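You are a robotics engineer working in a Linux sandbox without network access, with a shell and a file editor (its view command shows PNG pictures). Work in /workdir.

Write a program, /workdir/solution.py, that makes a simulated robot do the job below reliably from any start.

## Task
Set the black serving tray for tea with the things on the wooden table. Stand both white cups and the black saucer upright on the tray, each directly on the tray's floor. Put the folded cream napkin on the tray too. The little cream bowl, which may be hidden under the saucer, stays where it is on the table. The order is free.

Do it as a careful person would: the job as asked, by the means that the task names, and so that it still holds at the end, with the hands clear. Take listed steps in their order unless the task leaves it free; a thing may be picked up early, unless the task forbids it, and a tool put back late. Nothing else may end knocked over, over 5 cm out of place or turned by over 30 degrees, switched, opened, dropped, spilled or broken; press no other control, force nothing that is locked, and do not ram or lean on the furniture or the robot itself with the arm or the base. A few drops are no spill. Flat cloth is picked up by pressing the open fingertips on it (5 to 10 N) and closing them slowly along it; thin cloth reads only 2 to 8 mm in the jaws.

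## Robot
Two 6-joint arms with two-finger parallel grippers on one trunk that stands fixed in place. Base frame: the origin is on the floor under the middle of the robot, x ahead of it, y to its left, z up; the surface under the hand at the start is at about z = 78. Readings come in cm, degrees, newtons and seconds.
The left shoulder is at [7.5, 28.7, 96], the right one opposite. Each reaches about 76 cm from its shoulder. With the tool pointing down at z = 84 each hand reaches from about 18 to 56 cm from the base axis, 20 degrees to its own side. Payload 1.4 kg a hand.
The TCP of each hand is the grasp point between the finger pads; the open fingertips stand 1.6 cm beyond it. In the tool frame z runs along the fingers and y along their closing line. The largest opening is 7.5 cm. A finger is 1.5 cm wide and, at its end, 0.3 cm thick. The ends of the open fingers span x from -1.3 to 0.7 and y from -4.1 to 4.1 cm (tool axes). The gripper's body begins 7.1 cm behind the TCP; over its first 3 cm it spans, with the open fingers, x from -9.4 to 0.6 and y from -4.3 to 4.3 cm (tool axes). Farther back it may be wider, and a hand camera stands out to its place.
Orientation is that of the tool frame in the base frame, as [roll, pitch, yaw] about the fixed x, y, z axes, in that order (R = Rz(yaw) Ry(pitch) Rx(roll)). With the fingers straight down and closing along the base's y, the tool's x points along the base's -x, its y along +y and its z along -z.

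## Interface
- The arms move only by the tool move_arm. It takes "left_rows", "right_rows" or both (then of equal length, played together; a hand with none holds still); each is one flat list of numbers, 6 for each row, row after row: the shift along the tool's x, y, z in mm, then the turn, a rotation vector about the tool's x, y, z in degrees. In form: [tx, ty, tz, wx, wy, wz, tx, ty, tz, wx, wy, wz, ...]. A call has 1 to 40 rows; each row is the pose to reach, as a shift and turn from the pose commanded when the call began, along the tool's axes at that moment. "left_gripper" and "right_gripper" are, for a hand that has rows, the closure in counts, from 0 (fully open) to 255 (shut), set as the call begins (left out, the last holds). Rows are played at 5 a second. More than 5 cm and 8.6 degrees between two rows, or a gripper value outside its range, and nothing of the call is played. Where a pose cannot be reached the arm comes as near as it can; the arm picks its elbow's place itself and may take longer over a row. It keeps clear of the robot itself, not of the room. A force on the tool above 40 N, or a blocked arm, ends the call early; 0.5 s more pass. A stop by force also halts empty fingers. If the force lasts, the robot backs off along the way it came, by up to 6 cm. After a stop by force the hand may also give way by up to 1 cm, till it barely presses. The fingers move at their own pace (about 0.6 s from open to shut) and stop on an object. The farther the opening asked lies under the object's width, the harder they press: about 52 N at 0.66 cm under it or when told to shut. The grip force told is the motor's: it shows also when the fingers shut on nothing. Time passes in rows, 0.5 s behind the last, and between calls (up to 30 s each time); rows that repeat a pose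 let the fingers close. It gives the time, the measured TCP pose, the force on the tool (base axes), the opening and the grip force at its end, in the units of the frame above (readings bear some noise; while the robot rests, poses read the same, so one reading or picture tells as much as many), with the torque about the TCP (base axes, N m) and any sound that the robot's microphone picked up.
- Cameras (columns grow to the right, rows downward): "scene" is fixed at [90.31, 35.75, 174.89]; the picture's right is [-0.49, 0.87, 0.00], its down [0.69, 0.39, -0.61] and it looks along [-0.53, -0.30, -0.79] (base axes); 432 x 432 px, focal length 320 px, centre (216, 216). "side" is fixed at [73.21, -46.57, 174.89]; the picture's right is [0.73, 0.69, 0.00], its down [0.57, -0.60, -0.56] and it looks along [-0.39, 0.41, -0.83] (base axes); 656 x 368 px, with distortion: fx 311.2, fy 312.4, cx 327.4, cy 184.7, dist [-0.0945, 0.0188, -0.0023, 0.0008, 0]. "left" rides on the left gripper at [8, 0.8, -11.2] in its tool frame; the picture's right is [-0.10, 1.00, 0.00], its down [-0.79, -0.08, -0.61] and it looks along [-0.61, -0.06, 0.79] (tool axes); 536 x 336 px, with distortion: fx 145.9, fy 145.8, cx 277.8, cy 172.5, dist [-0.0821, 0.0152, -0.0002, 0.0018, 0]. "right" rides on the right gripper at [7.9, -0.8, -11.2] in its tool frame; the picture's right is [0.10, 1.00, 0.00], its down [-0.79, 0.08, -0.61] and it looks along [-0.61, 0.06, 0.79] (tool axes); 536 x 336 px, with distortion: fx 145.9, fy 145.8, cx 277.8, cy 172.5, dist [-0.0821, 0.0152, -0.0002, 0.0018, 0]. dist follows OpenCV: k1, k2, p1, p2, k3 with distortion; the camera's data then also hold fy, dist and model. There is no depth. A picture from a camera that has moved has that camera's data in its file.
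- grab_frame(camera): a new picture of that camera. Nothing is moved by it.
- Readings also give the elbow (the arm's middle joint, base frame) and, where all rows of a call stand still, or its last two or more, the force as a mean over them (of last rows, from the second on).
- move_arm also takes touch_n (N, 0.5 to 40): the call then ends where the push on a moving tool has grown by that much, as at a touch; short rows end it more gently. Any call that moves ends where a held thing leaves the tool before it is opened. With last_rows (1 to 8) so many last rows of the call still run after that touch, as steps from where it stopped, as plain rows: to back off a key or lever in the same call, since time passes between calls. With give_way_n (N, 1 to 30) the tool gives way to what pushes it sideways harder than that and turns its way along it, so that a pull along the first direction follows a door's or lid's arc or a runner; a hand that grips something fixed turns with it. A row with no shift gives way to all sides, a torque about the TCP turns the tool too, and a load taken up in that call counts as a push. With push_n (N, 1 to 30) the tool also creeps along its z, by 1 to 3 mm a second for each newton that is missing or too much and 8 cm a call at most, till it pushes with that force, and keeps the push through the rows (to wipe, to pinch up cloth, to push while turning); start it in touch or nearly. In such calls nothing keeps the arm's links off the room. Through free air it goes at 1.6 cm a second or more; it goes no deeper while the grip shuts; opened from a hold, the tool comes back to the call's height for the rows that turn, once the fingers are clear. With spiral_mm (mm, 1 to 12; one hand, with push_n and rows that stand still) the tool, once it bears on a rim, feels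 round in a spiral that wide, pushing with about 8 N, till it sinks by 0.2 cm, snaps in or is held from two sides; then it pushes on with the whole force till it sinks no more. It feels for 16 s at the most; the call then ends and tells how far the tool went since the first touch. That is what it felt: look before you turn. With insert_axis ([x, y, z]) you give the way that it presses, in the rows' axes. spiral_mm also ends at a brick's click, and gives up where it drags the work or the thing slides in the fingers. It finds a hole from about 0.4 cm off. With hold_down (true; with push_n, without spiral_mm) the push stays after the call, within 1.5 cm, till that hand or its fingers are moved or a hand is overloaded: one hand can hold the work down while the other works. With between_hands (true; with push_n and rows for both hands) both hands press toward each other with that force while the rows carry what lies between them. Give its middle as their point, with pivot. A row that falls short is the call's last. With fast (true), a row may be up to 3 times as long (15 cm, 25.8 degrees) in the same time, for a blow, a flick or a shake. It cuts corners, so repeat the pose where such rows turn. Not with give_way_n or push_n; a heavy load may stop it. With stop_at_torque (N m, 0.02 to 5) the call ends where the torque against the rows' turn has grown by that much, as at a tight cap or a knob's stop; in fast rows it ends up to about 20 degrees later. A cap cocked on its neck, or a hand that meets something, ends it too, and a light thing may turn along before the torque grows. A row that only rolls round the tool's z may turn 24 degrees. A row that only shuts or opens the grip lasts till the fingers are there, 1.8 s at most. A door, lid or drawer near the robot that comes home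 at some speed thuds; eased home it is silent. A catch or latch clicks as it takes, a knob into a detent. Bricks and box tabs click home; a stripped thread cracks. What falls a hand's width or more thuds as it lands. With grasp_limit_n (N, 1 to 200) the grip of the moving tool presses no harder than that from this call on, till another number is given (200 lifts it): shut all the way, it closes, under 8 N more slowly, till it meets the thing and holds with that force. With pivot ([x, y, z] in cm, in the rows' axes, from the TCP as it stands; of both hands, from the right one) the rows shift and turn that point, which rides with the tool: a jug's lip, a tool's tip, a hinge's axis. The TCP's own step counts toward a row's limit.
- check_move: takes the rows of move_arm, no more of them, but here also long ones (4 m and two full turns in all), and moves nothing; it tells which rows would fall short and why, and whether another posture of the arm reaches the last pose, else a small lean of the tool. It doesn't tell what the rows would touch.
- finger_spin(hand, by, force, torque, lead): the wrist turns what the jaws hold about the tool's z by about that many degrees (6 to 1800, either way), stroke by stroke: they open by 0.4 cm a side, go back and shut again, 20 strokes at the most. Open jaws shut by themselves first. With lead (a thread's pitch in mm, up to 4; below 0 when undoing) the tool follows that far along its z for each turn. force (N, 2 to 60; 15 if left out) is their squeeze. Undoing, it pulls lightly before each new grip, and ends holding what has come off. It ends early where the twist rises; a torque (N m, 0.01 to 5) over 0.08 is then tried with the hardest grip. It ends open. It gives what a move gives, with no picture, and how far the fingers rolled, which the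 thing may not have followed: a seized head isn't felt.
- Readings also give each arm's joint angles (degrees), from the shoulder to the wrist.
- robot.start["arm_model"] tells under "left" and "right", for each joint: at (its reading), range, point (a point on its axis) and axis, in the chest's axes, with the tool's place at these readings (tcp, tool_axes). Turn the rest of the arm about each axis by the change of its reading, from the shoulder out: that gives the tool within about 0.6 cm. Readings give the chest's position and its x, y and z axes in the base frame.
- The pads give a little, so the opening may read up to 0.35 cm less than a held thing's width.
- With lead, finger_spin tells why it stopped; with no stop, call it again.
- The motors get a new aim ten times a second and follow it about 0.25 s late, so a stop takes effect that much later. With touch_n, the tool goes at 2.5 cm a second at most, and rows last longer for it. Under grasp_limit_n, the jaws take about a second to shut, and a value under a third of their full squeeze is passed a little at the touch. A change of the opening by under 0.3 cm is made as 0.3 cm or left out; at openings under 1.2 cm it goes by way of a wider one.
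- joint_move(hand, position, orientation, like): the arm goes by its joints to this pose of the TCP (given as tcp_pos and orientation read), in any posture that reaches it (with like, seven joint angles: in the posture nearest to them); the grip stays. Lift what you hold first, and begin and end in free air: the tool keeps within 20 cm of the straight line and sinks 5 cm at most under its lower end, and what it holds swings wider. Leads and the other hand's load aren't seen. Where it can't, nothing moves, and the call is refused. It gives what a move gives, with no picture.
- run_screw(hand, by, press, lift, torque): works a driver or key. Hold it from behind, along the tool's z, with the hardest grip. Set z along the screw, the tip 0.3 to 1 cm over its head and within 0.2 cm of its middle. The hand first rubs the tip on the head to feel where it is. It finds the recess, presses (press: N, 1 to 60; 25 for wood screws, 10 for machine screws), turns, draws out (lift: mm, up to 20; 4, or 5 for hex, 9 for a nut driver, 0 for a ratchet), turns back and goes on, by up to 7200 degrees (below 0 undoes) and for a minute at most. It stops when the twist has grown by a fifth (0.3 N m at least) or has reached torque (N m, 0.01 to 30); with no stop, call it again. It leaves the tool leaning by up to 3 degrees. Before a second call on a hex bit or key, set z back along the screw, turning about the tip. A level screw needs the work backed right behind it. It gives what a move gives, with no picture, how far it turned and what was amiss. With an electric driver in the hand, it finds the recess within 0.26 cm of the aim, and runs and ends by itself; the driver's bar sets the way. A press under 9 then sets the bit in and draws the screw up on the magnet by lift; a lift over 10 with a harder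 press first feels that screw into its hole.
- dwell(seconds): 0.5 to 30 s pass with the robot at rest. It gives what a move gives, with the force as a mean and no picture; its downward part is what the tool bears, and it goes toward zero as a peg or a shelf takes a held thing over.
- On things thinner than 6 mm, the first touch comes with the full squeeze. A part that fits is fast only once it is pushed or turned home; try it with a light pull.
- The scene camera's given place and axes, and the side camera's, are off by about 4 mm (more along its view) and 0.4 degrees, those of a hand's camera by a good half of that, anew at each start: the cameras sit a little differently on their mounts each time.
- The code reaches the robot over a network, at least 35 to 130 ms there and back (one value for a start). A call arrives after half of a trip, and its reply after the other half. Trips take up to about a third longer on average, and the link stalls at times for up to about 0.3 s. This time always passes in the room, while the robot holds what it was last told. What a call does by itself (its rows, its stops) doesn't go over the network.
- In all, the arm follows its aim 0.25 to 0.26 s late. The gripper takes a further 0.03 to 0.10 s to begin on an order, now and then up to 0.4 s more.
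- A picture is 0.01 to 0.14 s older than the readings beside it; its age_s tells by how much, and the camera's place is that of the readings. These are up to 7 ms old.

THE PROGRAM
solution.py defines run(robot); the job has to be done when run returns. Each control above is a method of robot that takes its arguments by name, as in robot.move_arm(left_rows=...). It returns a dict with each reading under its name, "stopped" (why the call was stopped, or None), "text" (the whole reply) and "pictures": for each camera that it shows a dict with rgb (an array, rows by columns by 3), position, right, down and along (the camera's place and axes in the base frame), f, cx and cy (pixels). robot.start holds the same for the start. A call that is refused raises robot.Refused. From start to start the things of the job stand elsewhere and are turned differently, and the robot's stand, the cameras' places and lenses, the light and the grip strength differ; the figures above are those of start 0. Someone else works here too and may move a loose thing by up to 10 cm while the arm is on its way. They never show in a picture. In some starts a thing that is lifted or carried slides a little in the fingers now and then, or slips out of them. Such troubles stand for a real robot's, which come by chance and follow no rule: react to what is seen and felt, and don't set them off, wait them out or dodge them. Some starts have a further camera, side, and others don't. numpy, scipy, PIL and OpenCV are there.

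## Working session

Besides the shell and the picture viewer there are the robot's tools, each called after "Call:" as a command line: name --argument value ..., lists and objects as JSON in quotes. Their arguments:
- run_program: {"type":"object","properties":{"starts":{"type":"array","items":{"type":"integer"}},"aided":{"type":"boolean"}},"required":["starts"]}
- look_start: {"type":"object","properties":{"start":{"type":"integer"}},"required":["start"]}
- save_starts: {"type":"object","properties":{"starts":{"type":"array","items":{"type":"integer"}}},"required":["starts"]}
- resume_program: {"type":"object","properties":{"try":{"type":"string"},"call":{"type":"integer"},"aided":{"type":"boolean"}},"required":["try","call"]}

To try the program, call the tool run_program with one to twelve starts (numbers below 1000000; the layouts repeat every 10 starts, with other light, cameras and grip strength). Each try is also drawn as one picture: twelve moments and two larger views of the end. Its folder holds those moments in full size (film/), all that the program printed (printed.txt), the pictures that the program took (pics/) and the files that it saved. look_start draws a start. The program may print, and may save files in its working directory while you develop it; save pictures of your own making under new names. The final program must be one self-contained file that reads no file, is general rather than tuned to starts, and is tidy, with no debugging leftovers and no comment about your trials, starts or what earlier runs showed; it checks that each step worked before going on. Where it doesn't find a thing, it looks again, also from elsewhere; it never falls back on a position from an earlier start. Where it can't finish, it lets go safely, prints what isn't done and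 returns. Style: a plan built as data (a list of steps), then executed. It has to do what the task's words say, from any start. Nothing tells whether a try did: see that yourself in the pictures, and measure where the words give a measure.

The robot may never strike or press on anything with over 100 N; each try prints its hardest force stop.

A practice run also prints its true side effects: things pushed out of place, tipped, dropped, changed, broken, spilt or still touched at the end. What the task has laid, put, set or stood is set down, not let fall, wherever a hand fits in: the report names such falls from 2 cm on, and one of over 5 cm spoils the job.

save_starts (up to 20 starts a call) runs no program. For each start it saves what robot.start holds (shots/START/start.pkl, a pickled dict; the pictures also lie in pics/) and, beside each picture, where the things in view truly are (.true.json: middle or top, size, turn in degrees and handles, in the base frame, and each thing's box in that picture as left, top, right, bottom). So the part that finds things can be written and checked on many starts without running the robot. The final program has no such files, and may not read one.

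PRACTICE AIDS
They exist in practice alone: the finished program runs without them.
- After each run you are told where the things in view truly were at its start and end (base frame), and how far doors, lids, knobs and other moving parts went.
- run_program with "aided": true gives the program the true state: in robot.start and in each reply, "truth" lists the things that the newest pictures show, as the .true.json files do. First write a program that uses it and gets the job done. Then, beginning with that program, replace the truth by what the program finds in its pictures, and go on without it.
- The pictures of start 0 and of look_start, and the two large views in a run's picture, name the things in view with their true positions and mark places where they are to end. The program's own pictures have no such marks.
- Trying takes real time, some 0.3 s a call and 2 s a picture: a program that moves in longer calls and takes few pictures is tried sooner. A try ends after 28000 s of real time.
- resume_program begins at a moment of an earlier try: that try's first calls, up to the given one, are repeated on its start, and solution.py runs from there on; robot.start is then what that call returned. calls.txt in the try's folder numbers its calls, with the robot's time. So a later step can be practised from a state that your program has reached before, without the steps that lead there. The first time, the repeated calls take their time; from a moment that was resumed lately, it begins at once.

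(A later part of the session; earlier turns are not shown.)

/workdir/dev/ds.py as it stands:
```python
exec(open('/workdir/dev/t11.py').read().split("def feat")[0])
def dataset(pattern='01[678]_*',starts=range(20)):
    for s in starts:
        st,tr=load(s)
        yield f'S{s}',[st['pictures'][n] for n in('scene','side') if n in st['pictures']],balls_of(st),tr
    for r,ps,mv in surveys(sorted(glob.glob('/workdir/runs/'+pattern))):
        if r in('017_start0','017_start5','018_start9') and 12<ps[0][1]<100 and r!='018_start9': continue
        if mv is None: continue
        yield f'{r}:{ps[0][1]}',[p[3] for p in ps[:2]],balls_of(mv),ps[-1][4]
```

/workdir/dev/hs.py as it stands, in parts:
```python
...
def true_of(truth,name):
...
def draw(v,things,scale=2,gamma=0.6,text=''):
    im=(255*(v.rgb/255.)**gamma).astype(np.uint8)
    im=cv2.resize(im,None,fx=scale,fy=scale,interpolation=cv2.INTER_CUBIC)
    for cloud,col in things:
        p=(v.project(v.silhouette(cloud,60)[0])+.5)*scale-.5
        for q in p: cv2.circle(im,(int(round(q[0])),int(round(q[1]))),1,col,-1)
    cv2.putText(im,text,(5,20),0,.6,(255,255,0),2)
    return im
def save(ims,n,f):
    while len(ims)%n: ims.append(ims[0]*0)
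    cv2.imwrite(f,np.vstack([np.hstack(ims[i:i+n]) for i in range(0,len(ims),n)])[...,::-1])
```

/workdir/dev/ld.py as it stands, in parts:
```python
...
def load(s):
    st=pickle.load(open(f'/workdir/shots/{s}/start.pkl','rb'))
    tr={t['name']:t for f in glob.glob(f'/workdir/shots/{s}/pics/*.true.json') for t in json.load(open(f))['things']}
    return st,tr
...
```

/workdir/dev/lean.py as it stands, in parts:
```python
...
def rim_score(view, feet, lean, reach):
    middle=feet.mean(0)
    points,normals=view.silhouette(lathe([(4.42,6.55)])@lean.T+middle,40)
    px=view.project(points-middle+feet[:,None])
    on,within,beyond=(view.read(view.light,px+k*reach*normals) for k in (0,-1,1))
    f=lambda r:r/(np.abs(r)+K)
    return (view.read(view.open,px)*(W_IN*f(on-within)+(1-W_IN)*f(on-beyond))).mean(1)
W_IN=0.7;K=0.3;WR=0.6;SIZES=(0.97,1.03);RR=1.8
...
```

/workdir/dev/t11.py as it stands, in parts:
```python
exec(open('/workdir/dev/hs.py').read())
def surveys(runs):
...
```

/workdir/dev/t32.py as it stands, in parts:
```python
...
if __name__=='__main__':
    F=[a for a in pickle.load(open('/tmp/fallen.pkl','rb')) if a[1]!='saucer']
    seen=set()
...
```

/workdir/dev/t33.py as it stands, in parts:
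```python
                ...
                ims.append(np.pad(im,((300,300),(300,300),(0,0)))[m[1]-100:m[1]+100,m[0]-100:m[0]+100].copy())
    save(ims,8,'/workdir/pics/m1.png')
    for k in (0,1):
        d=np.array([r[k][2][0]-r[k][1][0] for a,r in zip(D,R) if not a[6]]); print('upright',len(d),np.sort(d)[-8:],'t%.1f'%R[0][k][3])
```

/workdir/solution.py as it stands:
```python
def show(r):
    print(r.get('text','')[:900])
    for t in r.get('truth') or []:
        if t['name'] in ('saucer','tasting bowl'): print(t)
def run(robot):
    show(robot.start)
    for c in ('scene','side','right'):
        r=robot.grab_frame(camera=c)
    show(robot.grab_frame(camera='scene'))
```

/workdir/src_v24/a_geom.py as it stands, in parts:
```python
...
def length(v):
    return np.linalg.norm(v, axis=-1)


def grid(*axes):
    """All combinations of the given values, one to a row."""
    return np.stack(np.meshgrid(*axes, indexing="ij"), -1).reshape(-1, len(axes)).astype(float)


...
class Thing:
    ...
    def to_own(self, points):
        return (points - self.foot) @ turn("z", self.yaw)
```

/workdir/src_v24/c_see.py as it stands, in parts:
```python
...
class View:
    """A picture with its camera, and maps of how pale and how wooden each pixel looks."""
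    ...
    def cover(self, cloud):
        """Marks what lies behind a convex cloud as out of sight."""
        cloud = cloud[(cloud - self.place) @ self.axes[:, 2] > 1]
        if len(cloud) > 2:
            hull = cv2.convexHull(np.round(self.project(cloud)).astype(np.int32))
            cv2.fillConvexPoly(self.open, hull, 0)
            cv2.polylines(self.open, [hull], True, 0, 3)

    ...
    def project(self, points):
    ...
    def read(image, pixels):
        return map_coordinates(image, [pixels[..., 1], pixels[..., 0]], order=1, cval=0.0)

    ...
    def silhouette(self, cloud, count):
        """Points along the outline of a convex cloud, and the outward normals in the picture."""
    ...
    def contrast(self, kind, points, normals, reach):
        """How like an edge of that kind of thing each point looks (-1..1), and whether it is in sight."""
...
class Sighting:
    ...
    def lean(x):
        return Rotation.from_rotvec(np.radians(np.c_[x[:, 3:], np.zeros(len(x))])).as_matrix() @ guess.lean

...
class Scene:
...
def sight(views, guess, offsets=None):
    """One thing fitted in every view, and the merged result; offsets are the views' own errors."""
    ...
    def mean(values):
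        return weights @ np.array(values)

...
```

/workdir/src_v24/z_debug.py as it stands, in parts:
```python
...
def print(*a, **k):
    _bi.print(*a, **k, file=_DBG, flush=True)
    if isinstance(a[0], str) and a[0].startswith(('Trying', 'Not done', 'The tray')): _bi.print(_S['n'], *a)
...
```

Call:
resume_program --try "024_start100" --call 14 --aided true

```text
start 100: the program ran to its end; ended at 35 s after 4 calls; force stops 0; side effects: saucer is still touched; picture: runs/028_start100/film.png
truly, at the start (base frame, cm): saucer middle [53.0, -30.0, 82.1], turned -90.0 degrees; tray top [44.5, 11.0, 78.3], turned -11.0 degrees; small cup middle [42.1, 47.3, 81.1], turned 54.0 degrees; large cup middle [32.7, -29.5, 81.4], turned 135.0 degrees; napkin middle [72.9, -23.9, 78.2], its own corners [[71.5, -12.8, 78.1], [72.8, -13.4, 78.4], [71.4, -13.3, 78.2], [73.6, -12.9, 78.2]], 27% lying open; serving tray middle [44.5, 11.0, 79.2], turned -11.0 degrees; tasting bowl middle [53.0, -30.0, 79.5], turned -90.0 degrees
truly, at the end (base frame, cm): saucer middle [53.4, -29.9, 89.1], turned -87.0 degrees; tray top [44.5, 11.0, 78.3], turned -11.0 degrees; small cup middle [42.1, 47.3, 81.1], turned 54.0 degrees; large cup middle [32.7, -29.5, 81.4], turned 135.0 degrees; napkin middle [72.9, -23.9, 78.2], its own corners [[71.5, -12.8, 78.1], [72.8, -13.4, 78.4], [71.4, -13.3, 78.2], [73.6, -12.9, 78.2]], 27% lying open; tasting bowl middle [53.0, -30.0, 79.5], turned -89.0 degrees; teaspoon middle [21.5, 71.5, 86.7], turned -4.0 degrees; teaspoon middle [22.0, 76.2, 86.7], turned 3.0 degrees; serving tray middle [44.5, 11.0, 79.2], turned -11.0 degrees
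time: 34.4
left_tcp_pos: [19.23, 46.08, 97.99]
left_orientation: [179.5, 7.8, -130.2]
left_force: [0.6, 0.2, 0.8]
left_torque: [0.0, -0.01, 0.0]
left_width: 7.5
left_finger_force: 0.0
left_joint angles: [-50.1, -11.5, 0.0, 114.1, 69.7, 90.5, -0.3]
left_elbow: [3.91, 27.5, 121.89]
right_tcp_pos: [49.05, -25.49, 89.96]
right_orientation: [-127.2, -6.7, -136.9]
right_force: [-0.9, 0.2, -4.2]
right_torque: [0.04, 0.04, -0.01]
right_width: 0.47
right_finger_force: 38.7
right_joint angles: [25.3, 35.4, 0.0, 94.2, 34.0, 141.3, -29.1]
right_elbow: [21.61, -22.59, 117.51]
right joints allow a turn about the tool's z of: [150.0, -90.0]
chest position: [-0.0, -0.0, 96.01]
chest axes: [[1.0, 0.0, 0.0], [0.0, 1.0, 0.0], [0.0, 0.0, 1.0]]
{'name': 'saucer', 'centre': [53.4, -29.9, 89.1], 'size': [15.2, 14.8, 2.3], 'yaw': -87.0, 'tilt': 4, 'foot_top_z': [87.5, 90.8]}
{'name': 'tasting bowl', 'centre': [53.0, -30.0, 79.5], 'size': [8.5, 8.3, 3.0], 'yaw': -89.0, 'tilt': 0, 'foot_top_z': [78.0, 81.0]}
taken
{'name': 'saucer', 'centre': [53.4, -29.9, 89.1], 'size': [15.2, 14.8, 2.3], 'yaw': -87.0, 'tilt': 4, 'foot_top_z': [87.5, 90.8]}
{'name': 'tasting bowl', 'centre': [53.0, -30.0, 79.5], 'size': [8.5, 8.3, 3.0], 'yaw': -89.0, 'tilt': 0, 'foot_top_z': [78.0, 81.0]}
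```

Call:
resume_program --try "024_start100" --call 15 --aided true

```text
start 100: the program ran to its end; ended at 43 s after 4 calls; force stops 0; side effects: saucer tipped; saucer is still touched; picture: runs/029_start100/film.png
truly, at the start (base frame, cm): saucer middle [53.0, -30.0, 82.1], turned -90.0 degrees; tray top [44.5, 11.0, 78.3], turned -11.0 degrees; small cup middle [42.1, 47.3, 81.1], turned 54.0 degrees; large cup middle [32.7, -29.5, 81.4], turned 135.0 degrees; napkin middle [72.9, -23.9, 78.2], its own corners [[71.5, -12.8, 78.1], [72.8, -13.4, 78.4], [71.4, -13.3, 78.2], [73.6, -12.9, 78.2]], 27% lying open; serving tray middle [44.5, 11.0, 79.2], turned -11.0 degrees; tasting bowl middle [53.0, -30.0, 79.5], turned -90.0 degrees
truly, at the end (base frame, cm): saucer middle [17.7, -50.0, 91.3], turned 168.0 degrees; tray top [44.5, 11.0, 78.3], turned -11.0 degrees; small cup middle [42.1, 47.3, 81.1], turned 54.0 degrees; large cup middle [32.7, -29.5, 81.4], turned 135.0 degrees; napkin middle [72.9, -23.9, 78.2], its own corners [[71.5, -12.8, 78.1], [72.8, -13.4, 78.4], [71.4, -13.3, 78.2], [73.6, -12.9, 78.2]], 27% lying open; teaspoon middle [21.5, 71.5, 86.7], turned -4.0 degrees; teaspoon middle [22.0, 76.2, 86.7], turned 3.0 degrees; tasting bowl middle [53.0, -30.0, 79.5], turned -89.0 degrees
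time: 43.0
left_tcp_pos: [19.23, 46.09, 97.99]
left_orientation: [179.5, 7.8, -130.2]
left_force: [0.6, 0.2, 0.8]
left_torque: [0.0, -0.01, 0.0]
left_width: 7.5
left_finger_force: 0.0
left_joint angles: [-50.1, -11.5, 0.0, 114.1, 69.7, 90.5, -0.3]
left_elbow: [3.91, 27.5, 121.89]
right_tcp_pos: [19.66, -45.9, 97.54]
right_orientation: [179.8, 6.4, 130.4]
right_force: [1.4, -1.4, -1.2]
right_torque: [-0.01, -0.01, 0.03]
right_width: 0.47
right_finger_force: 38.7
right_joint angles: [-49.5, -9.9, 0.0, 113.9, 69.7, 89.9, 0.1]
right_elbow: [4.31, -28.09, 122.01]
right joints allow a turn about the tool's z of: [120.0, -130.0]
chest position: [-0.0, -0.0, 96.01]
chest axes: [[1.0, 0.0, 0.0], [0.0, 1.0, 0.0], [0.0, 0.0, 1.0]]
{'name': 'saucer', 'centre': [17.7, -50.0, 91.3], 'size': [15.2, 14.8, 2.3], 'yaw': 168.0, 'tilt': 58, 'foot_top_z': [82.0, 100.5]}
{'name': 'tasting bowl', 'centre': [53.0, -30.0, 79.5], 'size': [8.5, 8.3, 3.0], 'yaw': -89.0, 'tilt': 0, 'foot_top_z': [78.0, 81.0]}
taken
{'name': 'saucer', 'centre': [17.7, -50.0, 91.3], 'size': [15.2, 14.8, 2.3], 'yaw': 168.0, 'tilt': 58, 'foot_top_z': [82.0, 100.5]}
{'name': 'tasting bowl', 'centre': [53.0, -30.0, 79.5], 'size': [8.5, 8.3, 3.0], 'yaw': -89.0, 'tilt': 0, 'foot_top_z': [78.0, 81.0]}
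```

```bash
cd /workdir; cp dev/solution_v24.py solution.py; grep -l "left the tool" runs/*/dbg.txt runs/*/printed.txt 2>/dev/null; for f in $(grep -l "left the tool" runs/0[012]*/dbg.txt); do echo "== $f"; grep -B4 -A6 -m1 "left the tool" $f | cut -c1-250; done
```

```text
runs/020_start20/dbg.txt
runs/020_start24/dbg.txt
runs/021_start23/dbg.txt
runs/023_start51/dbg.txt
runs/023_start56/dbg.txt
runs/017_start4/printed.txt
runs/020_start20/printed.txt
runs/020_start24/printed.txt
runs/021_start23/printed.txt
runs/023_start51/printed.txt
runs/023_start56/printed.txt
runs/024_start100/printed.txt
runs/027_start100/printed.txt
== runs/020_start20/dbg.txt
11 r grip<pick_dish t27 [ 49.  -26.   82.6] el100 Fz 2.0 w 0.52  [saucer [ 53.2 -30.   81.  -89.    3. ]] [tasting bowl [ 53.1 -30.   78.1 -90.    3. ]]
    CARRY top 6.5
12 r move<bring_dish t28 [ 48.9 -25.7  84.9] el99 Fz -3.3 w 0.52  [saucer [ 53.1 -29.5  82.6 -87.    9. ]] [tasting bowl [ 53. -30.  78. -89.   0.]]
13 r move<bring_dish t30 [ 49.1 -25.8  86.4] el99 Fz -4.0 w 0.52  [saucer [ 53.3 -29.9  84.4 -88.    6. ]]
14 r bring_dish<set_dish t32 [ 52.2 -14.5  86.3] el91 Fz -0.4 w 0.0  [saucer [ 59.3 -20.1  78.  -80.    0. ]] stopped in row 8 (right hand): the held thing left the tool; the commanded pose is now the measured one
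Trying to stand the saucer on the tray: the right arm stopped: stopped in row 8 (right hand): the held thing left the tool; the commanded pose is now the measured one.
15 r grip<let_go t34 [ 52.2 -14.5  86.3] el91 Fz 0.4 w 2.4 
16 r move<rise t35 [ 52.1 -14.6  92.2] el87 Fz -2.6 w 2.4 
17 r swing<travel t44 [ 21.8 -47.   97.6] el113 Fz 2.3 w 2.4 
18 r swing<travel t45 [ 19.4 -46.1  97.9] el114 Fz -0.6 w 2.4 
20 | SCENE | tray[45.7 10.6 78. ] e[ 1.2 -0.4  0. ] y1 | saucer[ 59.9 -20.1  78. ] e[0.6 0.  0. ] | napkin[ 73.4 -24.   78. ] e[0.4 0.1] h[10.1  5.5] y67 | bowl[ 53.1 -30.4  78. ] e[ 0.3 -0.2  0. ] | cup[ 33.8 -30.6  78. ] e[ 0.1 -0.1  0. ] y0 | cup[
== runs/020_start24/dbg.txt
    123 DISH [ 30.3 -26.9  79.9] e[-1.3 -1.3  1.9] y2 [-3.4  3.5] q0.75 s0.89
124 r move<pick_dish t250 [ 30.4 -22.4  83.6] el124 Fz 1.4 w 4.37 
125 r grip<pick_dish t253 [ 30.5 -22.5  83.5] el124 Fz 1.9 w 0.65  [large cup [ 31.2 -25.8  78.  -46.    2. ]]
    CARRY top 4.5
126 r move<bring_dish t255 [ 30.6 -22.3  87.7] el119 Fz -0.5 w 0.0  [large cup [ 31.4 -28.7  78.  -63.   32. ]] stopped in row 6 (right hand): the held thing left the tool; the commanded pose is now the measured one
Trying to stand the second cup on the tray: the right arm stopped: stopped in row 6 (right hand): the held thing left the tool; the commanded pose is now the measured one.
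127 r grip<let_go t257 [ 30.6 -22.3  87.7] el119 Fz -0.5 w 2.39 
128 r move<rise t258 [ 30.5 -22.3  91.6] el113 Fz -2.2 w 2.39 
129 r swing<travel t263 [ 19.1 -45.8  97.8] el115 Fz -1.6 w 2.39 
131 | SCENE | tray[40.8  5.5 78. ] e[ 0.4 -0.7  0. ] y-1 | saucer[ 51.6 -36.4  81. ] e[-0.4 -0.9  0. ] | napkin[40.8 -1.  78.3] e[-1.3 -0.2] h[8.5 5.6] y1 | bowl[ 51.6 -36.4  78. ] e[-1.4 -1.4  0. ] | cup[53.2 12.1 78.3] e[-0.3 -0.4  0. ] y7 | cup[ 3
    ARRANGE cup[27.6 -1.8] saucer[36.4 12.8] gap -0.2
== runs/021_start23/dbg.txt
97 r move<pick_dish t231 [ 26.  -44.8  83.5] el133 Fz 1.9 w 4.39 
98 r grip<pick_dish t235 [ 26.  -44.7  83.4] el133 Fz 2.0 w 0.65  [large cup [ 29.8 -41.8  78.    0.    3. ]]
    CARRY top 4.5
99 r move<bring_dish t236 [ 25.7 -44.9  87.1] el128 Fz -4.2 w 0.65  [large cup [ 29.4 -42.4  81.5  -1.    3. ]]
100 r bring_dish<set_dish t241 [ 38.5 -17.1  88.5] el107 Fz -0.1 w 0.47  [large cup [ 42.3 -15.7  79.6  11.   15. ]] stopped in row 18 (right hand): the held thing left the tool; the commanded pose is now the measured one
Trying to stand the first cup on the tray: the right arm stopped: stopped in row 18 (right hand): the held thing left the tool; the commanded pose is now the measured one.
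101 r touch_down<let_go t248 [ 38.3 -17.1  88.3] el107 Fz 3.7 w 0.47 
102 r grip<let_go t250 [ 38.2 -16.9  88.3] el107 Fz -0.3 w 2.38  [large cup [ 41.6 -11.9  78.2 166.   32. ]]
103 r move<rise t251 [ 38.3 -17.   91.6] el103 Fz -1.4 w 2.38 
104 r swing<travel t256 [ 19.4 -46.1  98.1] el114 Fz 0.4 w 2.38 
106 | SCENE | tray[50.6 -3.3 78. ] e[0.1 0.3 0. ] y0 | saucer[58.3 -8.3 78.3] e[-0.4  0.6  0. ] | napkin[43.8  2.6 78.3] e[-0.2  0.8] h[9.1 5.5] y10 | bowl[ 52.6 -39.5  78. ] e[-0.4  0.5  0. ] | cup[44.2 27.5 78. ] e[0.1 0.5 0. ] y3 | cup[ 41.  -11.3
== runs/023_start51/dbg.txt
41 r move<pick_dish t115 [ 32.3 -50.9  83.7] el107 Fz 1.7 w 4.4 
42 r grip<pick_dish t118 [ 31.9 -50.8  83.5] el108 Fz 1.7 w 0.7 
    CARRY top 4.5
43 r move<bring_dish t120 [ 32.4 -50.9  87.4] el104 Fz -3.4 w 0.58  [large cup [ 29.1 -48.1  80.1 132.    5. ]]
44 r bring_dish<set_dish t122 [ 36.7 -39.   87.5] el106 Fz -0.8 w 0.0  [large cup [ 31.5 -39.1  78.1 131.    3. ]] stopped in row 7 (right hand): the held thing left the tool; the commanded pose is now the measured one
Trying to stand the second cup on the tray: the right arm stopped: stopped in row 7 (right hand): the held thing left the tool; the commanded pose is now the measured one.
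45 r grip<let_go t124 [ 36.7 -39.   87.5] el106 Fz -0.6 w 2.4  [large cup [ 31.5 -38.9  78.  130.    0. ]]
46 r move<rise t125 [ 36.7 -38.9  91.9] el99 Fz -2.4 w 2.4 
47 r swing<travel t134 [ 20.1 -46.3  97.9] el113 Fz 0.1 w 2.4 
48 r swing<travel t135 [ 19.5 -46.   98. ] el114 Fz 0.6 w 2.4 
50 | SCENE | tray[37.4 -4.  78. ] e[-0.5 -0.2  0. ] y-1 | saucer[ 47.4 -40.   81. ] e[-0.6  0.   0. ] | napkin[ 67.2 -33.7  78. ] e[-0.7  0.3] h[10.   5.4] y67 | bowl[ 47.4 -40.   78. ] e[-0.6  0.   0. ] | cup[ 30.7 -38.6  78. ] e[-0.8  0.3  0. ] y0 
== runs/023_start56/dbg.txt
9 r move<pick_dish t22 [ 36.3 -26.4  82.7] el130 Fz 1.4 w 4.4 
10 r grip<pick_dish t25 [ 36.2 -26.6  82.8] el130 Fz 2.7 w 0.73  [large cup [ 33.2 -28.9  78.  141.    5. ]]
    CARRY top 4.5
11 r move<bring_dish t27 [ 36.2 -26.1  86.3] el127 Fz -3.8 w 0.71  [large cup [ 33.2 -28.3  81.3 140.    4. ]]
12 r bring_dish<set_dish t29 [ 43.7 -22.7  87. ] el115 Fz 0.4 w 0.0  [large cup [  39.2  -28.2   78.  -175.     2. ]] stopped in row 6 (right hand): the held thing left the tool; the commanded pose is now the measured one
Trying to stand the first cup on the tray: the right arm stopped: stopped in row 6 (right hand): the held thing left the tool; the commanded pose is now the measured one.
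13 r move<rise t30 [ 43.6 -22.8  92.2] el109 Fz -1.6 w 0.0  [large cup [  39.3  -28.1   78.  -175.     0. ]]
14 r swing<travel t35 [ 19.3 -45.9  97.8] el115 Fz -0.3 w 0.0 
16 | SCENE | tray[56.3  3.5 78. ] e[ 0.  -0.1  0. ] y1 | saucer[ 53.2 -35.   81. ] e[ 0.2  0.  -0. ] | napkin[ 73.  -28.9  78. ] e[0.  0.1] h[10.2  5.5] y67 | bowl[ 53.2 -35.   78. ] e[0.2 0.  0. ] | cup[ 38.9 -28.4  78. ] e[-0.4 -0.3  0. ] y10 | cup
    ARRANGE cup[63.9 -5.3] saucer[65.2  8.3] napkin[49.5 -3.1]y357 cup[46.2 11.6] gap 1.2
    TRANSFER right tilt 40 [-0.2  4.3  4.9] 288.0 60.0
```

```bash
cd /workdir/dev; export OMP_NUM_THREADS=1 OPENBLAS_NUM_THREADS=1; cat ld.py; sed -n 1,40p t11.py | head -40; ls -la /tmp/*.pkl; cat > t34.py <<'E'
exec(open('/workdir/dev/hs.py').read())
ims=[]
for name,n,pics,balls,tr in pickle.load(open('/tmp/fallen.pkl','rb')):
    if n!='saucer': continue
    T=true_of(tr,'serving tray'); tray=Thing('tray',T[0],T[1])
    print(name,'tilt',tr[n]['tilt'],tr[n]['centre'],tr[n]['foot_top_z'],'own',tray.to_own(np.array(tr[n]['centre'])).round(1))
    for p in pics[:2]:
        v=View(p); im=draw(v,[],scale=3,gamma=0.6)
        m=(v.project(np.array(tr[n]['centre']))*3).astype(int)+300
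        im=np.pad(im,((300,300),(300,300),(0,0)))[m[1]-125:m[1]+125,m[0]-125:m[0]+125].copy()
        cv2.putText(im,name[9:]+' t%d'%tr[n]['tilt'],(2,12),0,.5,(255,255,0),1); ims.append(im)
save(ims[:24],6,'/workdir/pics/m1.png')
E
python3 t34.py
```

```text
import pickle, json, glob, sys, time
import numpy as np
np.set_printoptions(precision=2,suppress=True,linewidth=170)
for _f in sorted(glob.glob('/workdir/src/[a-y]_*.py')): exec(compile(open(_f).read(),_f,'exec'))
def load(s):
    st=pickle.load(open(f'/workdir/shots/{s}/start.pkl','rb'))
    tr={t['name']:t for f in glob.glob(f'/workdir/shots/{s}/pics/*.true.json') for t in json.load(open(f))['things']}
    return st,tr
def pose_of(st,h): return np.array(st[h+'_tcp_pos']),Rotation.from_euler('xyz',st[h+'_orientation'],degrees=True).as_matrix()
def balls_of(st): return [c for h in('left','right') for c in arm_parts(h,*pose_of(st,h),st[h+'_width'])]
def true_things(tr):
    o={}
    o['tray']=Thing('tray',np.r_[tr['serving tray']['centre'][:2],78],tr['serving tray']['yaw'])
    o['saucer']=Thing('saucer',np.r_[tr['saucer']['centre'][:2],tr['saucer']['foot_top_z'][0]])
    if 'tasting bowl' in tr: o['bowl']=Thing('bowl',np.r_[tr['tasting bowl']['centre'][:2],78])
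    for n in('large cup','small cup'):
        t=tr[n]; o[n]=Thing('cup',np.r_[t['centre'][:2],t['foot_top_z'][0]]-1.35*heading(t['yaw']),t['yaw'])
    c=np.array(tr['napkin']['corners'])[:,:2]; (x,y),(a,b),ang=cv2.minAreaRect(c.astype(np.float32))
    o['napkin']=Thing('napkin',np.r_[c.mean(0),78],(ang if a>b else ang+90))
    return o
exec(open('/workdir/dev/hs.py').read())
def surveys(runs):
    for r in runs:
        L=pickle.load(open(f'{r}/log.pkl','rb')); cur=[]; mv=None
        for e in L+[('move',0,None)]:
            if e[0]=='pic' and e[2] in('scene','side') and 'survey' in e[5]: cur.append(e)
            elif e[0]=='move':
                if cur: yield r.split('/')[-1],cur,mv
                cur=[]; mv=e[2]
def feat(view,points,normals,mode):
    pix=view.project(points); tang=normals[:,::-1]*(1,-1)
    rd=view.read
    seen=np.minimum(rd(view.open,pix+2*normals),rd(view.open,pix-2*normals))>.99
    L=view.fine
    def bump(d):
        a,b,c=rd(L,pix-d),rd(L,pix),rd(L,pix+d)
        return np.hypot(a-c,a+c-2*b)
    e=level_off(bump(1.2*normals))-level_off(bump(1.2*tang))
    ch=level_off(rd(view.blue,pix-2.5*normals)-rd(view.blue,pix+2.5*normals))
    return seen*(mode[0]*e+mode[1]*ch),seen
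if __name__=='__main__':
  res={}
  for r,ps,mv in surveys(sorted(glob.glob('/workdir/runs/01[67]_*'))):
    tr=ps[-1][4]; t=true_of(tr,'serving tray'); s=true_of(tr,'saucer')
    if r[-1] in '05' and ps[0][1]>12 and ps[0][1]<100: continue
    tray=Thing('tray',t[0],t[1]); on=box_depth(tray.to_own(s[0]),TRAY_FLOOR)>0
    views=[View(p[3],balls_of(mv)) for p in ps]
    for v in views:
        soft=cv2.GaussianBlur(v.rgb.astype(np.float32),(0,0),0.5); v.fine=np.log(soft.mean(2)+10)/0.15
        soft=cv2.GaussianBlur(v.rgb.astype(np.float32),(0,0),1.0); v.blue=(soft[...,0]+2*soft[...,2]-3*soft[...,1])/(soft.sum(2)+20)/0.06
        for n in('large cup','small cup'): v.cover(SHAPES['cup']*1.1+true_of(tr,n)[0])
    feet=tray.to_base(grid(np.arange(-13,13,.4),np.arange(-9.6,9.7,.4),[.3]))
    line=f'{r} {ps[0][1]:3d} on={int(on)} '
    for mode in((1,0),(0,1),(.6,.4)):
        for use in([0],[0,1]):
            tot=w=0
            for v in [views[i] for i in use if i<len(views)]:
                off=fit_outline(v,tray).thing.foot-tray.foot
                p,n=v.silhouette(SHAPES['saucer']+tray.foot,72)
                val,seen=feat(v,p-tray.foot+(feet+off)[:,None],n,mode); tot=tot+val.sum(1); w=w+seen.sum(1)
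-rw-r--r-- 1 agent agent     10124 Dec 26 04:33 /tmp/E.pkl
-rw-r--r-- 1 agent agent 123474249 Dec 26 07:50 /tmp/cups.pkl
-rw-r--r-- 1 agent agent  22018945 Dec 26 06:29 /tmp/faint.pkl
-rw-r--r-- 1 agent agent  26024697 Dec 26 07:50 /tmp/fallen.pkl
-rw-r--r-- 1 agent agent      9406 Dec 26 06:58 /tmp/gb.pkl
-rw-r--r-- 1 agent agent  32044929 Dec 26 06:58 /tmp/saucer_cases.pkl
022_start40:21 tilt 18 [58.2, -10.5, 80.4] [76.1, 84.6] own [ 17.2 -18.8   2.4]
022_start41:19 tilt 14 [47.6, -20.8, 81.1] [77.7, 84.6] own [17.2  9.1  3.1]
022_start42:20 tilt 9 [57.0, -19.6, 79.7] [77.3, 82.1] own [  5.  -20.9   1.7]
022_start42:31 tilt 6 [56.5, -20.3, 79.6] [77.6, 81.6] own [  4.3 -21.5   1.6]
022_start42:48 tilt 16 [57.5, -9.4, 80.5] [76.8, 84.3] own [  7.9 -11.2   2.5]
022_start43:22 tilt 16 [62.8, -14.6, 80.5] [76.9, 84.2] own [ 11.9 -11.3   2.5]
022_start44:21 tilt 14 [51.3, -5.1, 80.4] [76.8, 84.0] own [-11.8  10.3   2.4]
022_start45:22 tilt 22 [62.8, -21.6, 80.6] [75.7, 85.4] own [-8.2 17.5  2.6]
022_start46:21 tilt 13 [68.5, -9.9, 81.0] [78.1, 83.9] own [-13.1  12.6   3. ]
```

View /workdir/pics/m1.png

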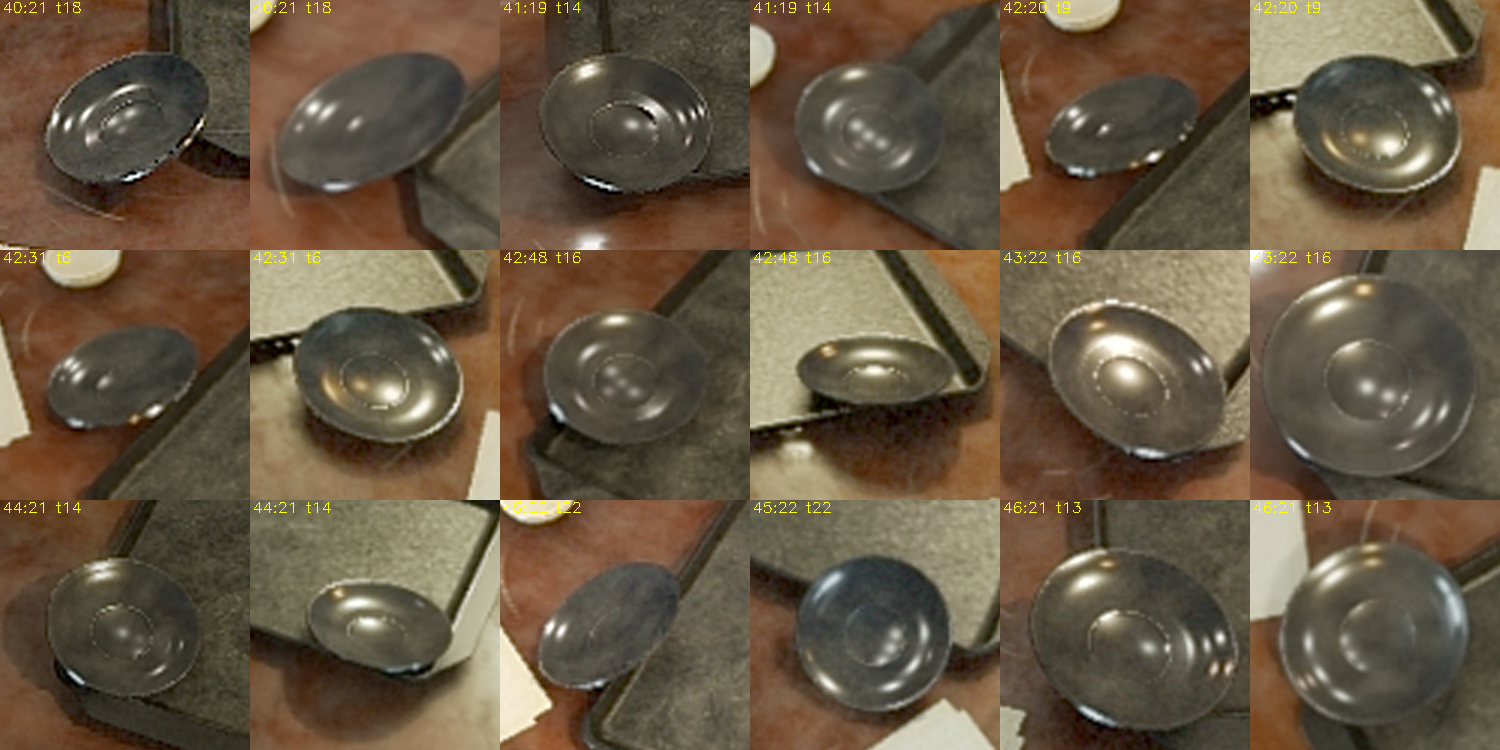

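```bash
cd /workdir/dev; export OMP_NUM_THREADS=1 OPENBLAS_NUM_THREADS=1; cat ../runs/024_start100/pics/021_scene.json; echo; cat > t35.py <<'E'
exec(open('/workdir/dev/ds.py').read())
import multiprocessing as mp
def pic_of(f):
    d=json.load(open(f+'.json')); d=d.get('camera',d) if isinstance(d.get('camera'),dict) else d
    d['rgb']=cv2.imread(f+'.png')[...,::-1].copy(); return d
def prep(a):
    name,pics,balls,tr=a
    views=[View(p,balls) for p in pics[:2]]
    T=true_of(tr,'serving tray'); tray=sight(views,Thing('tray',np.r_[T[0][:2],78],T[1]))
    offs=np.array([f.thing.foot-np.r_[T[0][:2],78] for f in tray.fits])
    masks=[1.1*SHAPES['cup']+true_of(tr,n)[0] for n in ('large cup','small cup')]
    return name,[dict(p) for p in pics[:2]],balls,masks,offs,tr['saucer'],Thing('tray',np.r_[T[0][:2],78],T[1])
if __name__=='__main__':
    F=[(a[0],*a[2:]) for a in pickle.load(open('/tmp/fallen.pkl','rb')) if a[1]=='saucer']
    st,tr=load(0); tr=dict(tr); tr['saucer']=dict(centre=[59.6,-35.8,79.9],tilt=15)
    F.append(('024_start100:21',[pic_of('/workdir/runs/024_start100/pics/'+n) for n in('021_scene','022_side')],F[0][2],tr))
    seen=set()
    for name,pics,balls,tr in list(dataset('021_*',range(6)))+list(dataset('020_*',[])):
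        key=(name.split(':')[0],tuple(np.round(np.array(tr['saucer']['centre'])/3)))
        if tr['saucer']['tilt']<=1 and key not in seen: seen.add(key); F.append((name,pics,balls,tr))
    with mp.Pool(2) as p: pickle.dump(p.map(prep,F),open('/tmp/saucers.pkl','wb'))
    print(len(F))
E
python3 t35.py
```

```text
{"position": [122.9, 16.77, 148.84], "right": [-0.1324, 0.9912, 0.0], "down": [0.5897, 0.0788, -0.8037], "along": [-0.7967, -0.1064, -0.595], "f": 354.1, "cx": 216.0, "cy": 216.0, "age_s": 0.052}
61
```

```bash
cd /workdir/dev; export OMP_NUM_THREADS=1 OPENBLAS_NUM_THREADS=1; cat > lean2.py <<'E'
def tipped(angles):
    return Rotation.from_rotvec(np.radians(np.cross(UP, np.r_[angles, 0]))).as_matrix()
WW=0.0;COARSE=8;STEP=0.5;R1=1.6;TOP=4
def lean_scores(view, kind, feet, lean, reach):
    middle=feet.mean(0)
    points,normals=view.silhouette(SHAPES[kind]@lean.T+middle,56)
    values,seen=view.contrast('faint',points-middle+feet[:,None],normals,reach)
    if WW: values=values+WW*np.maximum(view.contrast('saucer',points-middle+feet[:,None],normals,reach)[0],0)
    return values.sum(1)/np.maximum(seen.sum(1),40)
def find_lean(views, offsets, dish, span):
    kind=dish.kind
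    def search(middle, angles, span, step, reach, lift=0):
        s=np.arange(-span,span+.01,step); g=grid(s,s,[0]); lean=tipped(angles)
        feet=np.r_[middle[:2],TABLE_Z+0.15+lift]+g-(lean@(0.6*HEIGHT[kind]*UP)*(1,1,0)+(SHAPES[kind]@lean[2]).min()*UP)
        sc=np.array([lean_scores(v,kind,feet+o,lean,reach) for v,o in zip(views,offsets)]); i=sc.mean(0).argmax()
        return sc[:,length(g-g[i])<0.5].max(1).mean(),angles,middle+g[i],feet[i],lean
    by=lambda r:-r[0]
    coarse=grid(np.arange(-24,25,COARSE),np.arange(-24,25,COARSE)); coarse=coarse[(length(coarse)>5)&(length(coarse)<28)]
    up=min([search(search(dish.foot,np.zeros(2),span,STEP,R1,l)[2],np.zeros(2),0.6,0.2,1.2,l) for l in (0,2.85)],key=by)
    top=sorted([search(dish.foot,a,span,STEP,R1) for a in coarse],key=by)[:TOP]
    fine=min([search(t[2],t[1]+d,0.6,0.2,1.2) for t in top for d in grid([-3,0,3],[-3,0,3])],key=by)
    return up,fine
E
cat > t36.py <<'E'
exec(open('/workdir/dev/hs.py').read()); exec(open('/workdir/dev/lean2.py').read())
import multiprocessing as mp
exec(' '.join(sys.argv[1:]))
def job(a):
    name,pics,balls,masks,offs,t,tray=a; views=[View(p,balls) for p in pics]; out=[]
    for v,o in zip(views,offs):
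        for m in masks: v.cover(m+o)
    rng=np.random.default_rng(int(t['centre'][0]*100))
    guess=Thing('saucer',np.r_[np.array(t['centre'][:2])+rng.uniform(-4,4,2),78])
    for k in (2,1):
        t0=time.time(); up,ln=find_lean(views[:k],offs[:k],guess,7); out.append((up,ln,time.time()-t0))
    return out
if __name__=='__main__':
    D=pickle.load(open('/tmp/saucers.pkl','rb'))
    with mp.Pool(2) as p: R=p.map(job,D)
    for a,r in zip(D,R):
        c=np.array(a[5]['centre'])
        print('%-16s'%a[0][4:] if a[0][0]=='0' else '%-16s'%a[0],'tilt %2d z %.1f'%(a[5]['tilt'],c[2]),*['| up %.2f e%.1f lean %.2f d%+.2f e%.1f t%2.0f'%(up[0],length((up[2]-c)[:2]),ln[0],ln[0]-up[0],length((ln[2]-c)[:2]),length(ln[1])) for up,ln,t in r])
    print(R[0][0][2])
E
time python3 t36.py
```

```text
start40:21       tilt 18 z 80.4 | up 0.13 e2.7 lean 0.15 d+0.02 e4.7 t16 | up 0.13 e2.8 lean 0.18 d+0.05 e1.1 t23
start41:19       tilt 14 z 81.1 | up 0.21 e0.9 lean 0.29 d+0.08 e0.6 t16 | up 0.20 e0.9 lean 0.31 d+0.12 e1.3 t14
start42:20       tilt  9 z 79.7 | up 0.15 e1.9 lean 0.17 d+0.02 e4.1 t17 | up 0.24 e11.7 lean 0.27 d+0.03 e11.0 t 7
start42:31       tilt  6 z 79.6 | up 0.18 e2.9 lean 0.19 d+0.01 e4.4 t15 | up 0.19 e9.7 lean 0.27 d+0.08 e11.2 t23
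start42:48       tilt 16 z 80.5 | up 0.18 e1.0 lean 0.27 d+0.09 e0.4 t14 | up 0.28 e0.7 lean 0.36 d+0.08 e0.5 t13
start43:22       tilt 16 z 80.5 | up 0.21 e1.5 lean 0.27 d+0.06 e0.5 t22 | up 0.17 e1.5 lean 0.32 d+0.15 e1.3 t16
start44:21       tilt 14 z 80.4 | up 0.17 e1.9 lean 0.27 d+0.10 e1.3 t13 | up 0.20 e0.8 lean 0.29 d+0.08 e1.3 t13
start45:22       tilt 22 z 80.6 | up 0.21 e1.2 lean 0.29 d+0.07 e1.0 t27 | up 0.16 e1.6 lean 0.18 d+0.01 e3.8 t18
start46:21       tilt 13 z 81.0 | up 0.23 e0.3 lean 0.27 d+0.04 e0.0 t15 | up 0.18 e1.5 lean 0.32 d+0.14 e1.4 t19
start100:21      tilt 15 z 79.9 | up 0.13 e9.7 lean 0.17 d+0.04 e10.8 t15 | up 0.24 e9.7 lean 0.27 d+0.02 e9.3 t23
S0               tilt  0 z 82.1 | up 0.09 e13.5 lean 0.13 d+0.04 e12.1 t27 | up 0.11 e10.5 lean 0.14 d+0.03 e11.5 t26
S1               tilt  0 z 82.1 | up 0.15 e12.8 lean 0.17 d+0.02 e11.8 t29 | up 0.15 e12.8 lean 0.20 d+0.05 e11.1 t29
S2               tilt  0 z 82.1 | up 0.11 e12.7 lean 0.18 d+0.07 e12.8 t27 | up 0.15 e9.3 lean 0.18 d+0.04 e13.0 t27
S3               tilt  0 z 82.1 | up 0.10 e13.8 lean 0.12 d+0.02 e7.9 t26 | up 0.09 e4.5 lean 0.14 d+0.05 e13.8 t24
S4               tilt  0 z 82.1 | up 0.11 e13.8 lean 0.12 d+0.01 e3.8 t21 | up 0.12 e4.2 lean 0.18 d+0.07 e3.9 t28
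S5               tilt  0 z 82.1 | up 0.11 e4.3 lean 0.14 d+0.03 e13.3 t14 | up 0.16 e3.0 lean 0.21 d+0.04 e3.6 t27
start23:3        tilt  0 z 82.1 | up 0.08 e13.5 lean 0.14 d+0.06 e4.1 t23 | up 0.16 e13.8 lean 0.23 d+0.07 e10.6 t29
start23:24       tilt  0 z 79.4 | up 0.37 e0.6 lean 0.36 d-0.01 e0.1 t 5 | up 0.38 e0.6 lean 0.36 d-0.02 e0.1 t 6
start24:3        tilt  0 z 82.1 | up 0.11 e2.9 lean 0.19 d+0.08 e8.6 t19 | up 0.15 e11.5 lean 0.21 d+0.06 e8.2 t27
start24:23       tilt  0 z 79.4 | up 0.42 e1.3 lean 0.39 d-0.03 e1.0 t 6 | up 0.50 e1.1 lean 0.41 d-0.09 e0.4 t 6
start30:3        tilt  0 z 82.1 | up 0.09 e4.3 lean 0.13 d+0.03 e3.8 t22 | up 0.11 e11.6 lean 0.17 d+0.05 e11.3 t28
start30:25       tilt  0 z 79.4 | up 0.45 e0.9 lean 0.45 d-0.00 e0.8 t 5 | up 0.50 e1.0 lean 0.51 d+0.01 e0.5 t 5
start31:3        tilt  0 z 82.1 | up 0.13 e12.1 lean 0.18 d+0.05 e11.8 t27 | up 0.13 e10.1 lean 0.17 d+0.03 e11.4 t27
start31:23       tilt  0 z 79.4 | up 0.38 e0.6 lean 0.39 d+0.00 e0.5 t 5 | up 0.37 e0.5 lean 0.38 d+0.01 e0.2 t 6
start32:3        tilt  0 z 82.1 | up 0.11 e10.8 lean 0.14 d+0.03 e10.0 t28 | up 0.13 e11.3 lean 0.20 d+0.07 e10.4 t23
start32:23       tilt  0 z 79.4 | up 0.42 e0.5 lean 0.39 d-0.03 e0.5 t 6 | up 0.51 e0.7 lean 0.49 d-0.02 e0.4 t 6
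start33:3        tilt  0 z 82.1 | up 0.12 e14.0 lean 0.17 d+0.05 e9.0 t29 | up 0.14 e7.4 lean 0.19 d+0.05 e9.0 t28
start33:25       tilt  0 z 79.4 | up 0.46 e0.5 lean 0.43 d-0.03 e0.6 t 6 | up 0.39 e0.5 lean 0.37 d-0.02 e0.7 t 5
start34:3        tilt  0 z 82.1 | up 0.15 e1.0 lean 0.13 d-0.02 e12.5 t17 | up 0.23 e1.0 lean 0.21 d-0.02 e2.2 t 9
start34:24       tilt  0 z 79.4 | up 0.40 e1.2 lean 0.38 d-0.01 e0.8 t 6 | up 0.41 e2.5 lean 0.41 d+0.00 e1.1 t 7
start35:3        tilt  0 z 82.1 | up 0.12 e5.5 lean 0.17 d+0.06 e9.8 t27 | up 0.14 e10.6 lean 0.19 d+0.05 e9.4 t27
start35:25       tilt  0 z 79.4 | up 0.38 e0.6 lean 0.35 d-0.03 e0.2 t 5 | up 0.38 e0.4 lean 0.37 d-0.01 e0.3 t 6
start36:3        tilt  0 z 82.1 | up 0.11 e7.3 lean 0.17 d+0.06 e1.2 t16 | up 0.16 e0.6 lean 0.22 d+0.06 e3.2 t27
start36:23       tilt  0 z 79.4 | up 0.35 e0.4 lean 0.34 d-0.00 e0.2 t 5 | up 0.41 e0.7 lean 0.34 d-0.07 e0.3 t 5
start37:3        tilt  0 z 82.1 | up 0.10 e4.7 lean 0.11 d+0.01 e7.7 t19 | up 0.14 e10.7 lean 0.18 d+0.04 e13.0 t27
start37:23       tilt  0 z 79.4 | up 0.45 e0.5 lean 0.42 d-0.02 e0.4 t 5 | up 0.50 e0.5 lean 0.47 d-0.03 e0.4 t 5
start38:3        tilt  0 z 82.1 | up 0.10 e7.0 lean 0.18 d+0.08 e10.4 t28 | up 0.15 e4.5 lean 0.25 d+0.10 e0.6 t24
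start38:24       tilt  0 z 79.4 | up 0.39 e0.4 lean 0.35 d-0.04 e0.4 t 5 | up 0.37 e0.4 lean 0.35 d-0.02 e0.5 t 5
start39:3        tilt  0 z 82.1 | up 0.11 e14.2 lean 0.17 d+0.07 e13.7 t22 | up 0.14 e13.5 lean 0.19 d+0.05 e3.6 t27
start39:22       tilt  0 z 79.4 | up 0.45 e0.3 lean 0.45 d+0.00 e0.1 t 5 | up 0.40 e0.4 lean 0.40 d+0.01 e0.3 t 5
start20:3        tilt  0 z 82.1 | up 0.09 e10.8 lean 0.16 d+0.06 e10.1 t27 | up 0.13 e6.7 lean 0.24 d+0.12 e9.6 t21
start20:19       tilt  0 z 79.1 | up 0.17 e12.9 lean 0.23 d+0.06 e11.4 t28 | up 0.20 e11.9 lean 0.28 d+0.08 e10.7 t29
start20:41       tilt  0 z 79.4 | up 0.42 e1.0 lean 0.40 d-0.02 e0.5 t 5 | up 0.42 e1.4 lean 0.38 d-0.04 e0.6 t 5
start21:3        tilt  0 z 82.1 | up 0.14 e11.2 lean 0.17 d+0.03 e13.8 t19 | up 0.14 e3.0 lean 0.23 d+0.09 e3.4 t25
start21:23       tilt  0 z 79.4 | up 0.41 e0.1 lean 0.38 d-0.03 e0.3 t 5 | up 0.39 e0.3 lean 0.33 d-0.05 e1.8 t13
start22:3        tilt  0 z 82.1 | up 0.13 e14.0 lean 0.18 d+0.05 e13.5 t26 | up 0.15 e12.9 lean 0.17 d+0.02 e14.0 t27
start22:23       tilt  0 z 79.4 | up 0.43 e0.5 lean 0.42 d-0.00 e0.2 t 6 | up 0.43 e0.3 lean 0.46 d+0.03 e0.3 t 5
start23:3        tilt  0 z 82.1 | up 0.08 e13.5 lean 0.14 d+0.06 e4.1 t23 | up 0.16 e13.8 lean 0.23 d+0.07 e10.6 t29
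start23:23       tilt  0 z 79.4 | up 0.39 e0.7 lean 0.38 d-0.00 e0.5 t 6 | up 0.38 e1.7 lean 0.37 d-0.00 e0.5 t 6
start24:3        tilt  0 z 82.1 | up 0.11 e2.9 lean 0.18 d+0.07 e8.6 t19 | up 0.15 e11.5 lean 0.21 d+0.06 e8.1 t27
start24:60       tilt  0 z 82.1 | up 0.14 e9.9 lean 0.18 d+0.04 e11.0 t21 | up 0.16 e9.8 lean 0.23 d+0.07 e6.5 t20
start25:3        tilt  0 z 82.1 | up 0.11 e14.2 lean 0.15 d+0.04 e4.0 t11 | up 0.12 e5.2 lean 0.17 d+0.04 e4.8 t27
start25:25       tilt  0 z 79.4 | up 0.40 e0.5 lean 0.39 d-0.01 e0.2 t 6 | up 0.41 e0.5 lean 0.41 d+0.00 e0.0 t 5
start26:3        tilt  0 z 82.1 | up 0.09 e10.6 lean 0.19 d+0.10 e10.6 t27 | up 0.11 e10.6 lean 0.19 d+0.08 e4.7 t22
start26:24       tilt  0 z 79.4 | up 0.38 e0.4 lean 0.32 d-0.06 e0.1 t 5 | up 0.37 e0.7 lean 0.36 d-0.02 e0.1 t 5
start27:3        tilt  0 z 82.1 | up 0.12 e4.8 lean 0.16 d+0.04 e10.7 t25 | up 0.12 e5.0 lean 0.19 d+0.07 e9.2 t26
start27:23       tilt  0 z 79.4 | up 0.42 e0.5 lean 0.40 d-0.02 e0.2 t 5 | up 0.37 e0.4 lean 0.38 d+0.01 e0.2 t 5
start28:3        tilt  0 z 82.1 | up 0.11 e6.4 lean 0.21 d+0.09 e10.0 t26 | up 0.17 e10.8 lean 0.23 d+0.06 e12.2 t28
start28:23       tilt  0 z 79.4 | up 0.35 e0.6 lean 0.33 d-0.02 e0.3 t 5 | up 0.28 e0.6 lean 0.28 d+0.00 e0.4 t 6
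start29:3        tilt  0 z 82.1 | up 0.13 e4.8 lean 0.15 d+0.01 e5.1 t 6 | up 0.15 e4.2 lean 0.21 d+0.06 e4.1 t21
start29:23       tilt  0 z 79.4 | up 0.39 e0.8 lean 0.41 d+0.03 e0.4 t 6 | up 0.36 e0.5 lean 0.36 d+0.01 e0.1 t 7
1.7120511531829834
real	1m23.005s
user	2m36.496s
sys	0m0.284s
```

```bash
cd /workdir/dev; export OMP_NUM_THREADS=1 OPENBLAS_NUM_THREADS=1; python3 - <<'E'
s=open('lean2.py').read()
s=s.replace("""    if WW: values=values+WW*np.maximum(view.contrast('saucer',points-middle+feet[:,None],normals,reach)[0],0)
""","""    px=view.project(points-middle+feet[:,None])
    wooden=np.clip((view.read(view.wood,px+WR*normals)-W0)/W1,0,1)
    values=(1-wooden)*values+wooden*(WW*view.contrast('saucer',points-middle+feet[:,None],normals,reach)[0]-WB*seen)
""").replace("WW=0.0;","WW=0.8;WR=2.5;W0=0.9;W1=0.6;WB=0.05;")
open('lean2.py','w').write(s)
s=open('t36.py').read()
s=s.replace("""        c=np.array(a[5]['centre'])
""","""        c=np.array(a[5]['centre'])
        if a[5]['tilt']<2: continue
""").replace("    print(R[0][0][2])","""    for k in (0,1):
        for z in (82.1,79.4):
            L=[(a,r[k]) for a,r in zip(D,R) if a[5]['tilt']<2 and abs(a[5]['centre'][2]-z)<1]
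            print('cams',2-k,'z',z,'n',len(L),'up min',np.sort([r[0][0] for a,r in L])[:3],'gain',np.sort([r[1][0]-r[0][0] for a,r in L])[-4:],'err',np.sort([length((r[0][2]-a[5]['centre'])[:2]) for a,r in L])[-3:])
    print(R[0][0][2])""")
open('t36.py','w').write(s)
E
time python3 t36.py
```

```text
start40:21       tilt 18 z 80.4 | up 0.23 e1.5 lean 0.51 d+0.27 e0.7 t16 | up 0.30 e1.8 lean 0.49 d+0.20 e0.7 t19
start41:19       tilt 14 z 81.1 | up 0.34 e0.8 lean 0.46 d+0.12 e0.5 t13 | up 0.32 e1.3 lean 0.42 d+0.11 e0.5 t11
start42:20       tilt  9 z 79.7 | up 0.43 e0.1 lean 0.49 d+0.05 e0.3 t 9 | up 0.48 e0.3 lean 0.56 d+0.08 e0.3 t 9
start42:31       tilt  6 z 79.6 | up 0.46 e0.5 lean 0.49 d+0.03 e0.2 t 6 | up 0.56 e0.2 lean 0.57 d+0.01 e0.3 t 7
start42:48       tilt 16 z 80.5 | up 0.28 e0.6 lean 0.38 d+0.09 e0.2 t13 | up 0.38 e0.9 lean 0.53 d+0.15 e0.3 t16
start43:22       tilt 16 z 80.5 | up 0.28 e1.2 lean 0.38 d+0.11 e0.5 t16 | up 0.28 e2.2 lean 0.42 d+0.14 e1.1 t14
start44:21       tilt 14 z 80.4 | up 0.23 e0.4 lean 0.33 d+0.10 e1.3 t13 | up 0.31 e0.8 lean 0.40 d+0.09 e1.3 t13
start45:22       tilt 22 z 80.6 | up 0.32 e0.2 lean 0.51 d+0.19 e0.1 t21 | up 0.28 e1.9 lean 0.52 d+0.24 e0.4 t19
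start46:21       tilt 13 z 81.0 | up 0.34 e0.5 lean 0.37 d+0.03 e0.4 t22 | up 0.29 e0.2 lean 0.41 d+0.12 e1.2 t11
start100:21      tilt 15 z 79.9 | up 0.29 e5.1 lean 0.44 d+0.16 e2.8 t19 | up 0.37 e5.1 lean 0.50 d+0.13 e2.8 t19
cams 2 z 82.1 n 29 up min [0.44 0.46 0.47] gain [-0.06 -0.04 -0.02  0.  ] err [1.01 1.3  1.34]
cams 2 z 79.4 n 22 up min [0.35 0.35 0.37] gain [-0.    0.    0.01  0.03] err [1.01 1.21 1.26]
cams 1 z 82.1 n 29 up min [0.41 0.46 0.46] gain [0.05 0.06 0.06 0.07] err [1.04 1.06 1.38]
cams 1 z 79.4 n 22 up min [0.28 0.36 0.36] gain [0.01 0.01 0.01 0.03] err [1.74 1.85 2.54]
2.5676186084747314
real	2m6.270s
user	3m56.992s
sys	0m0.325s
```

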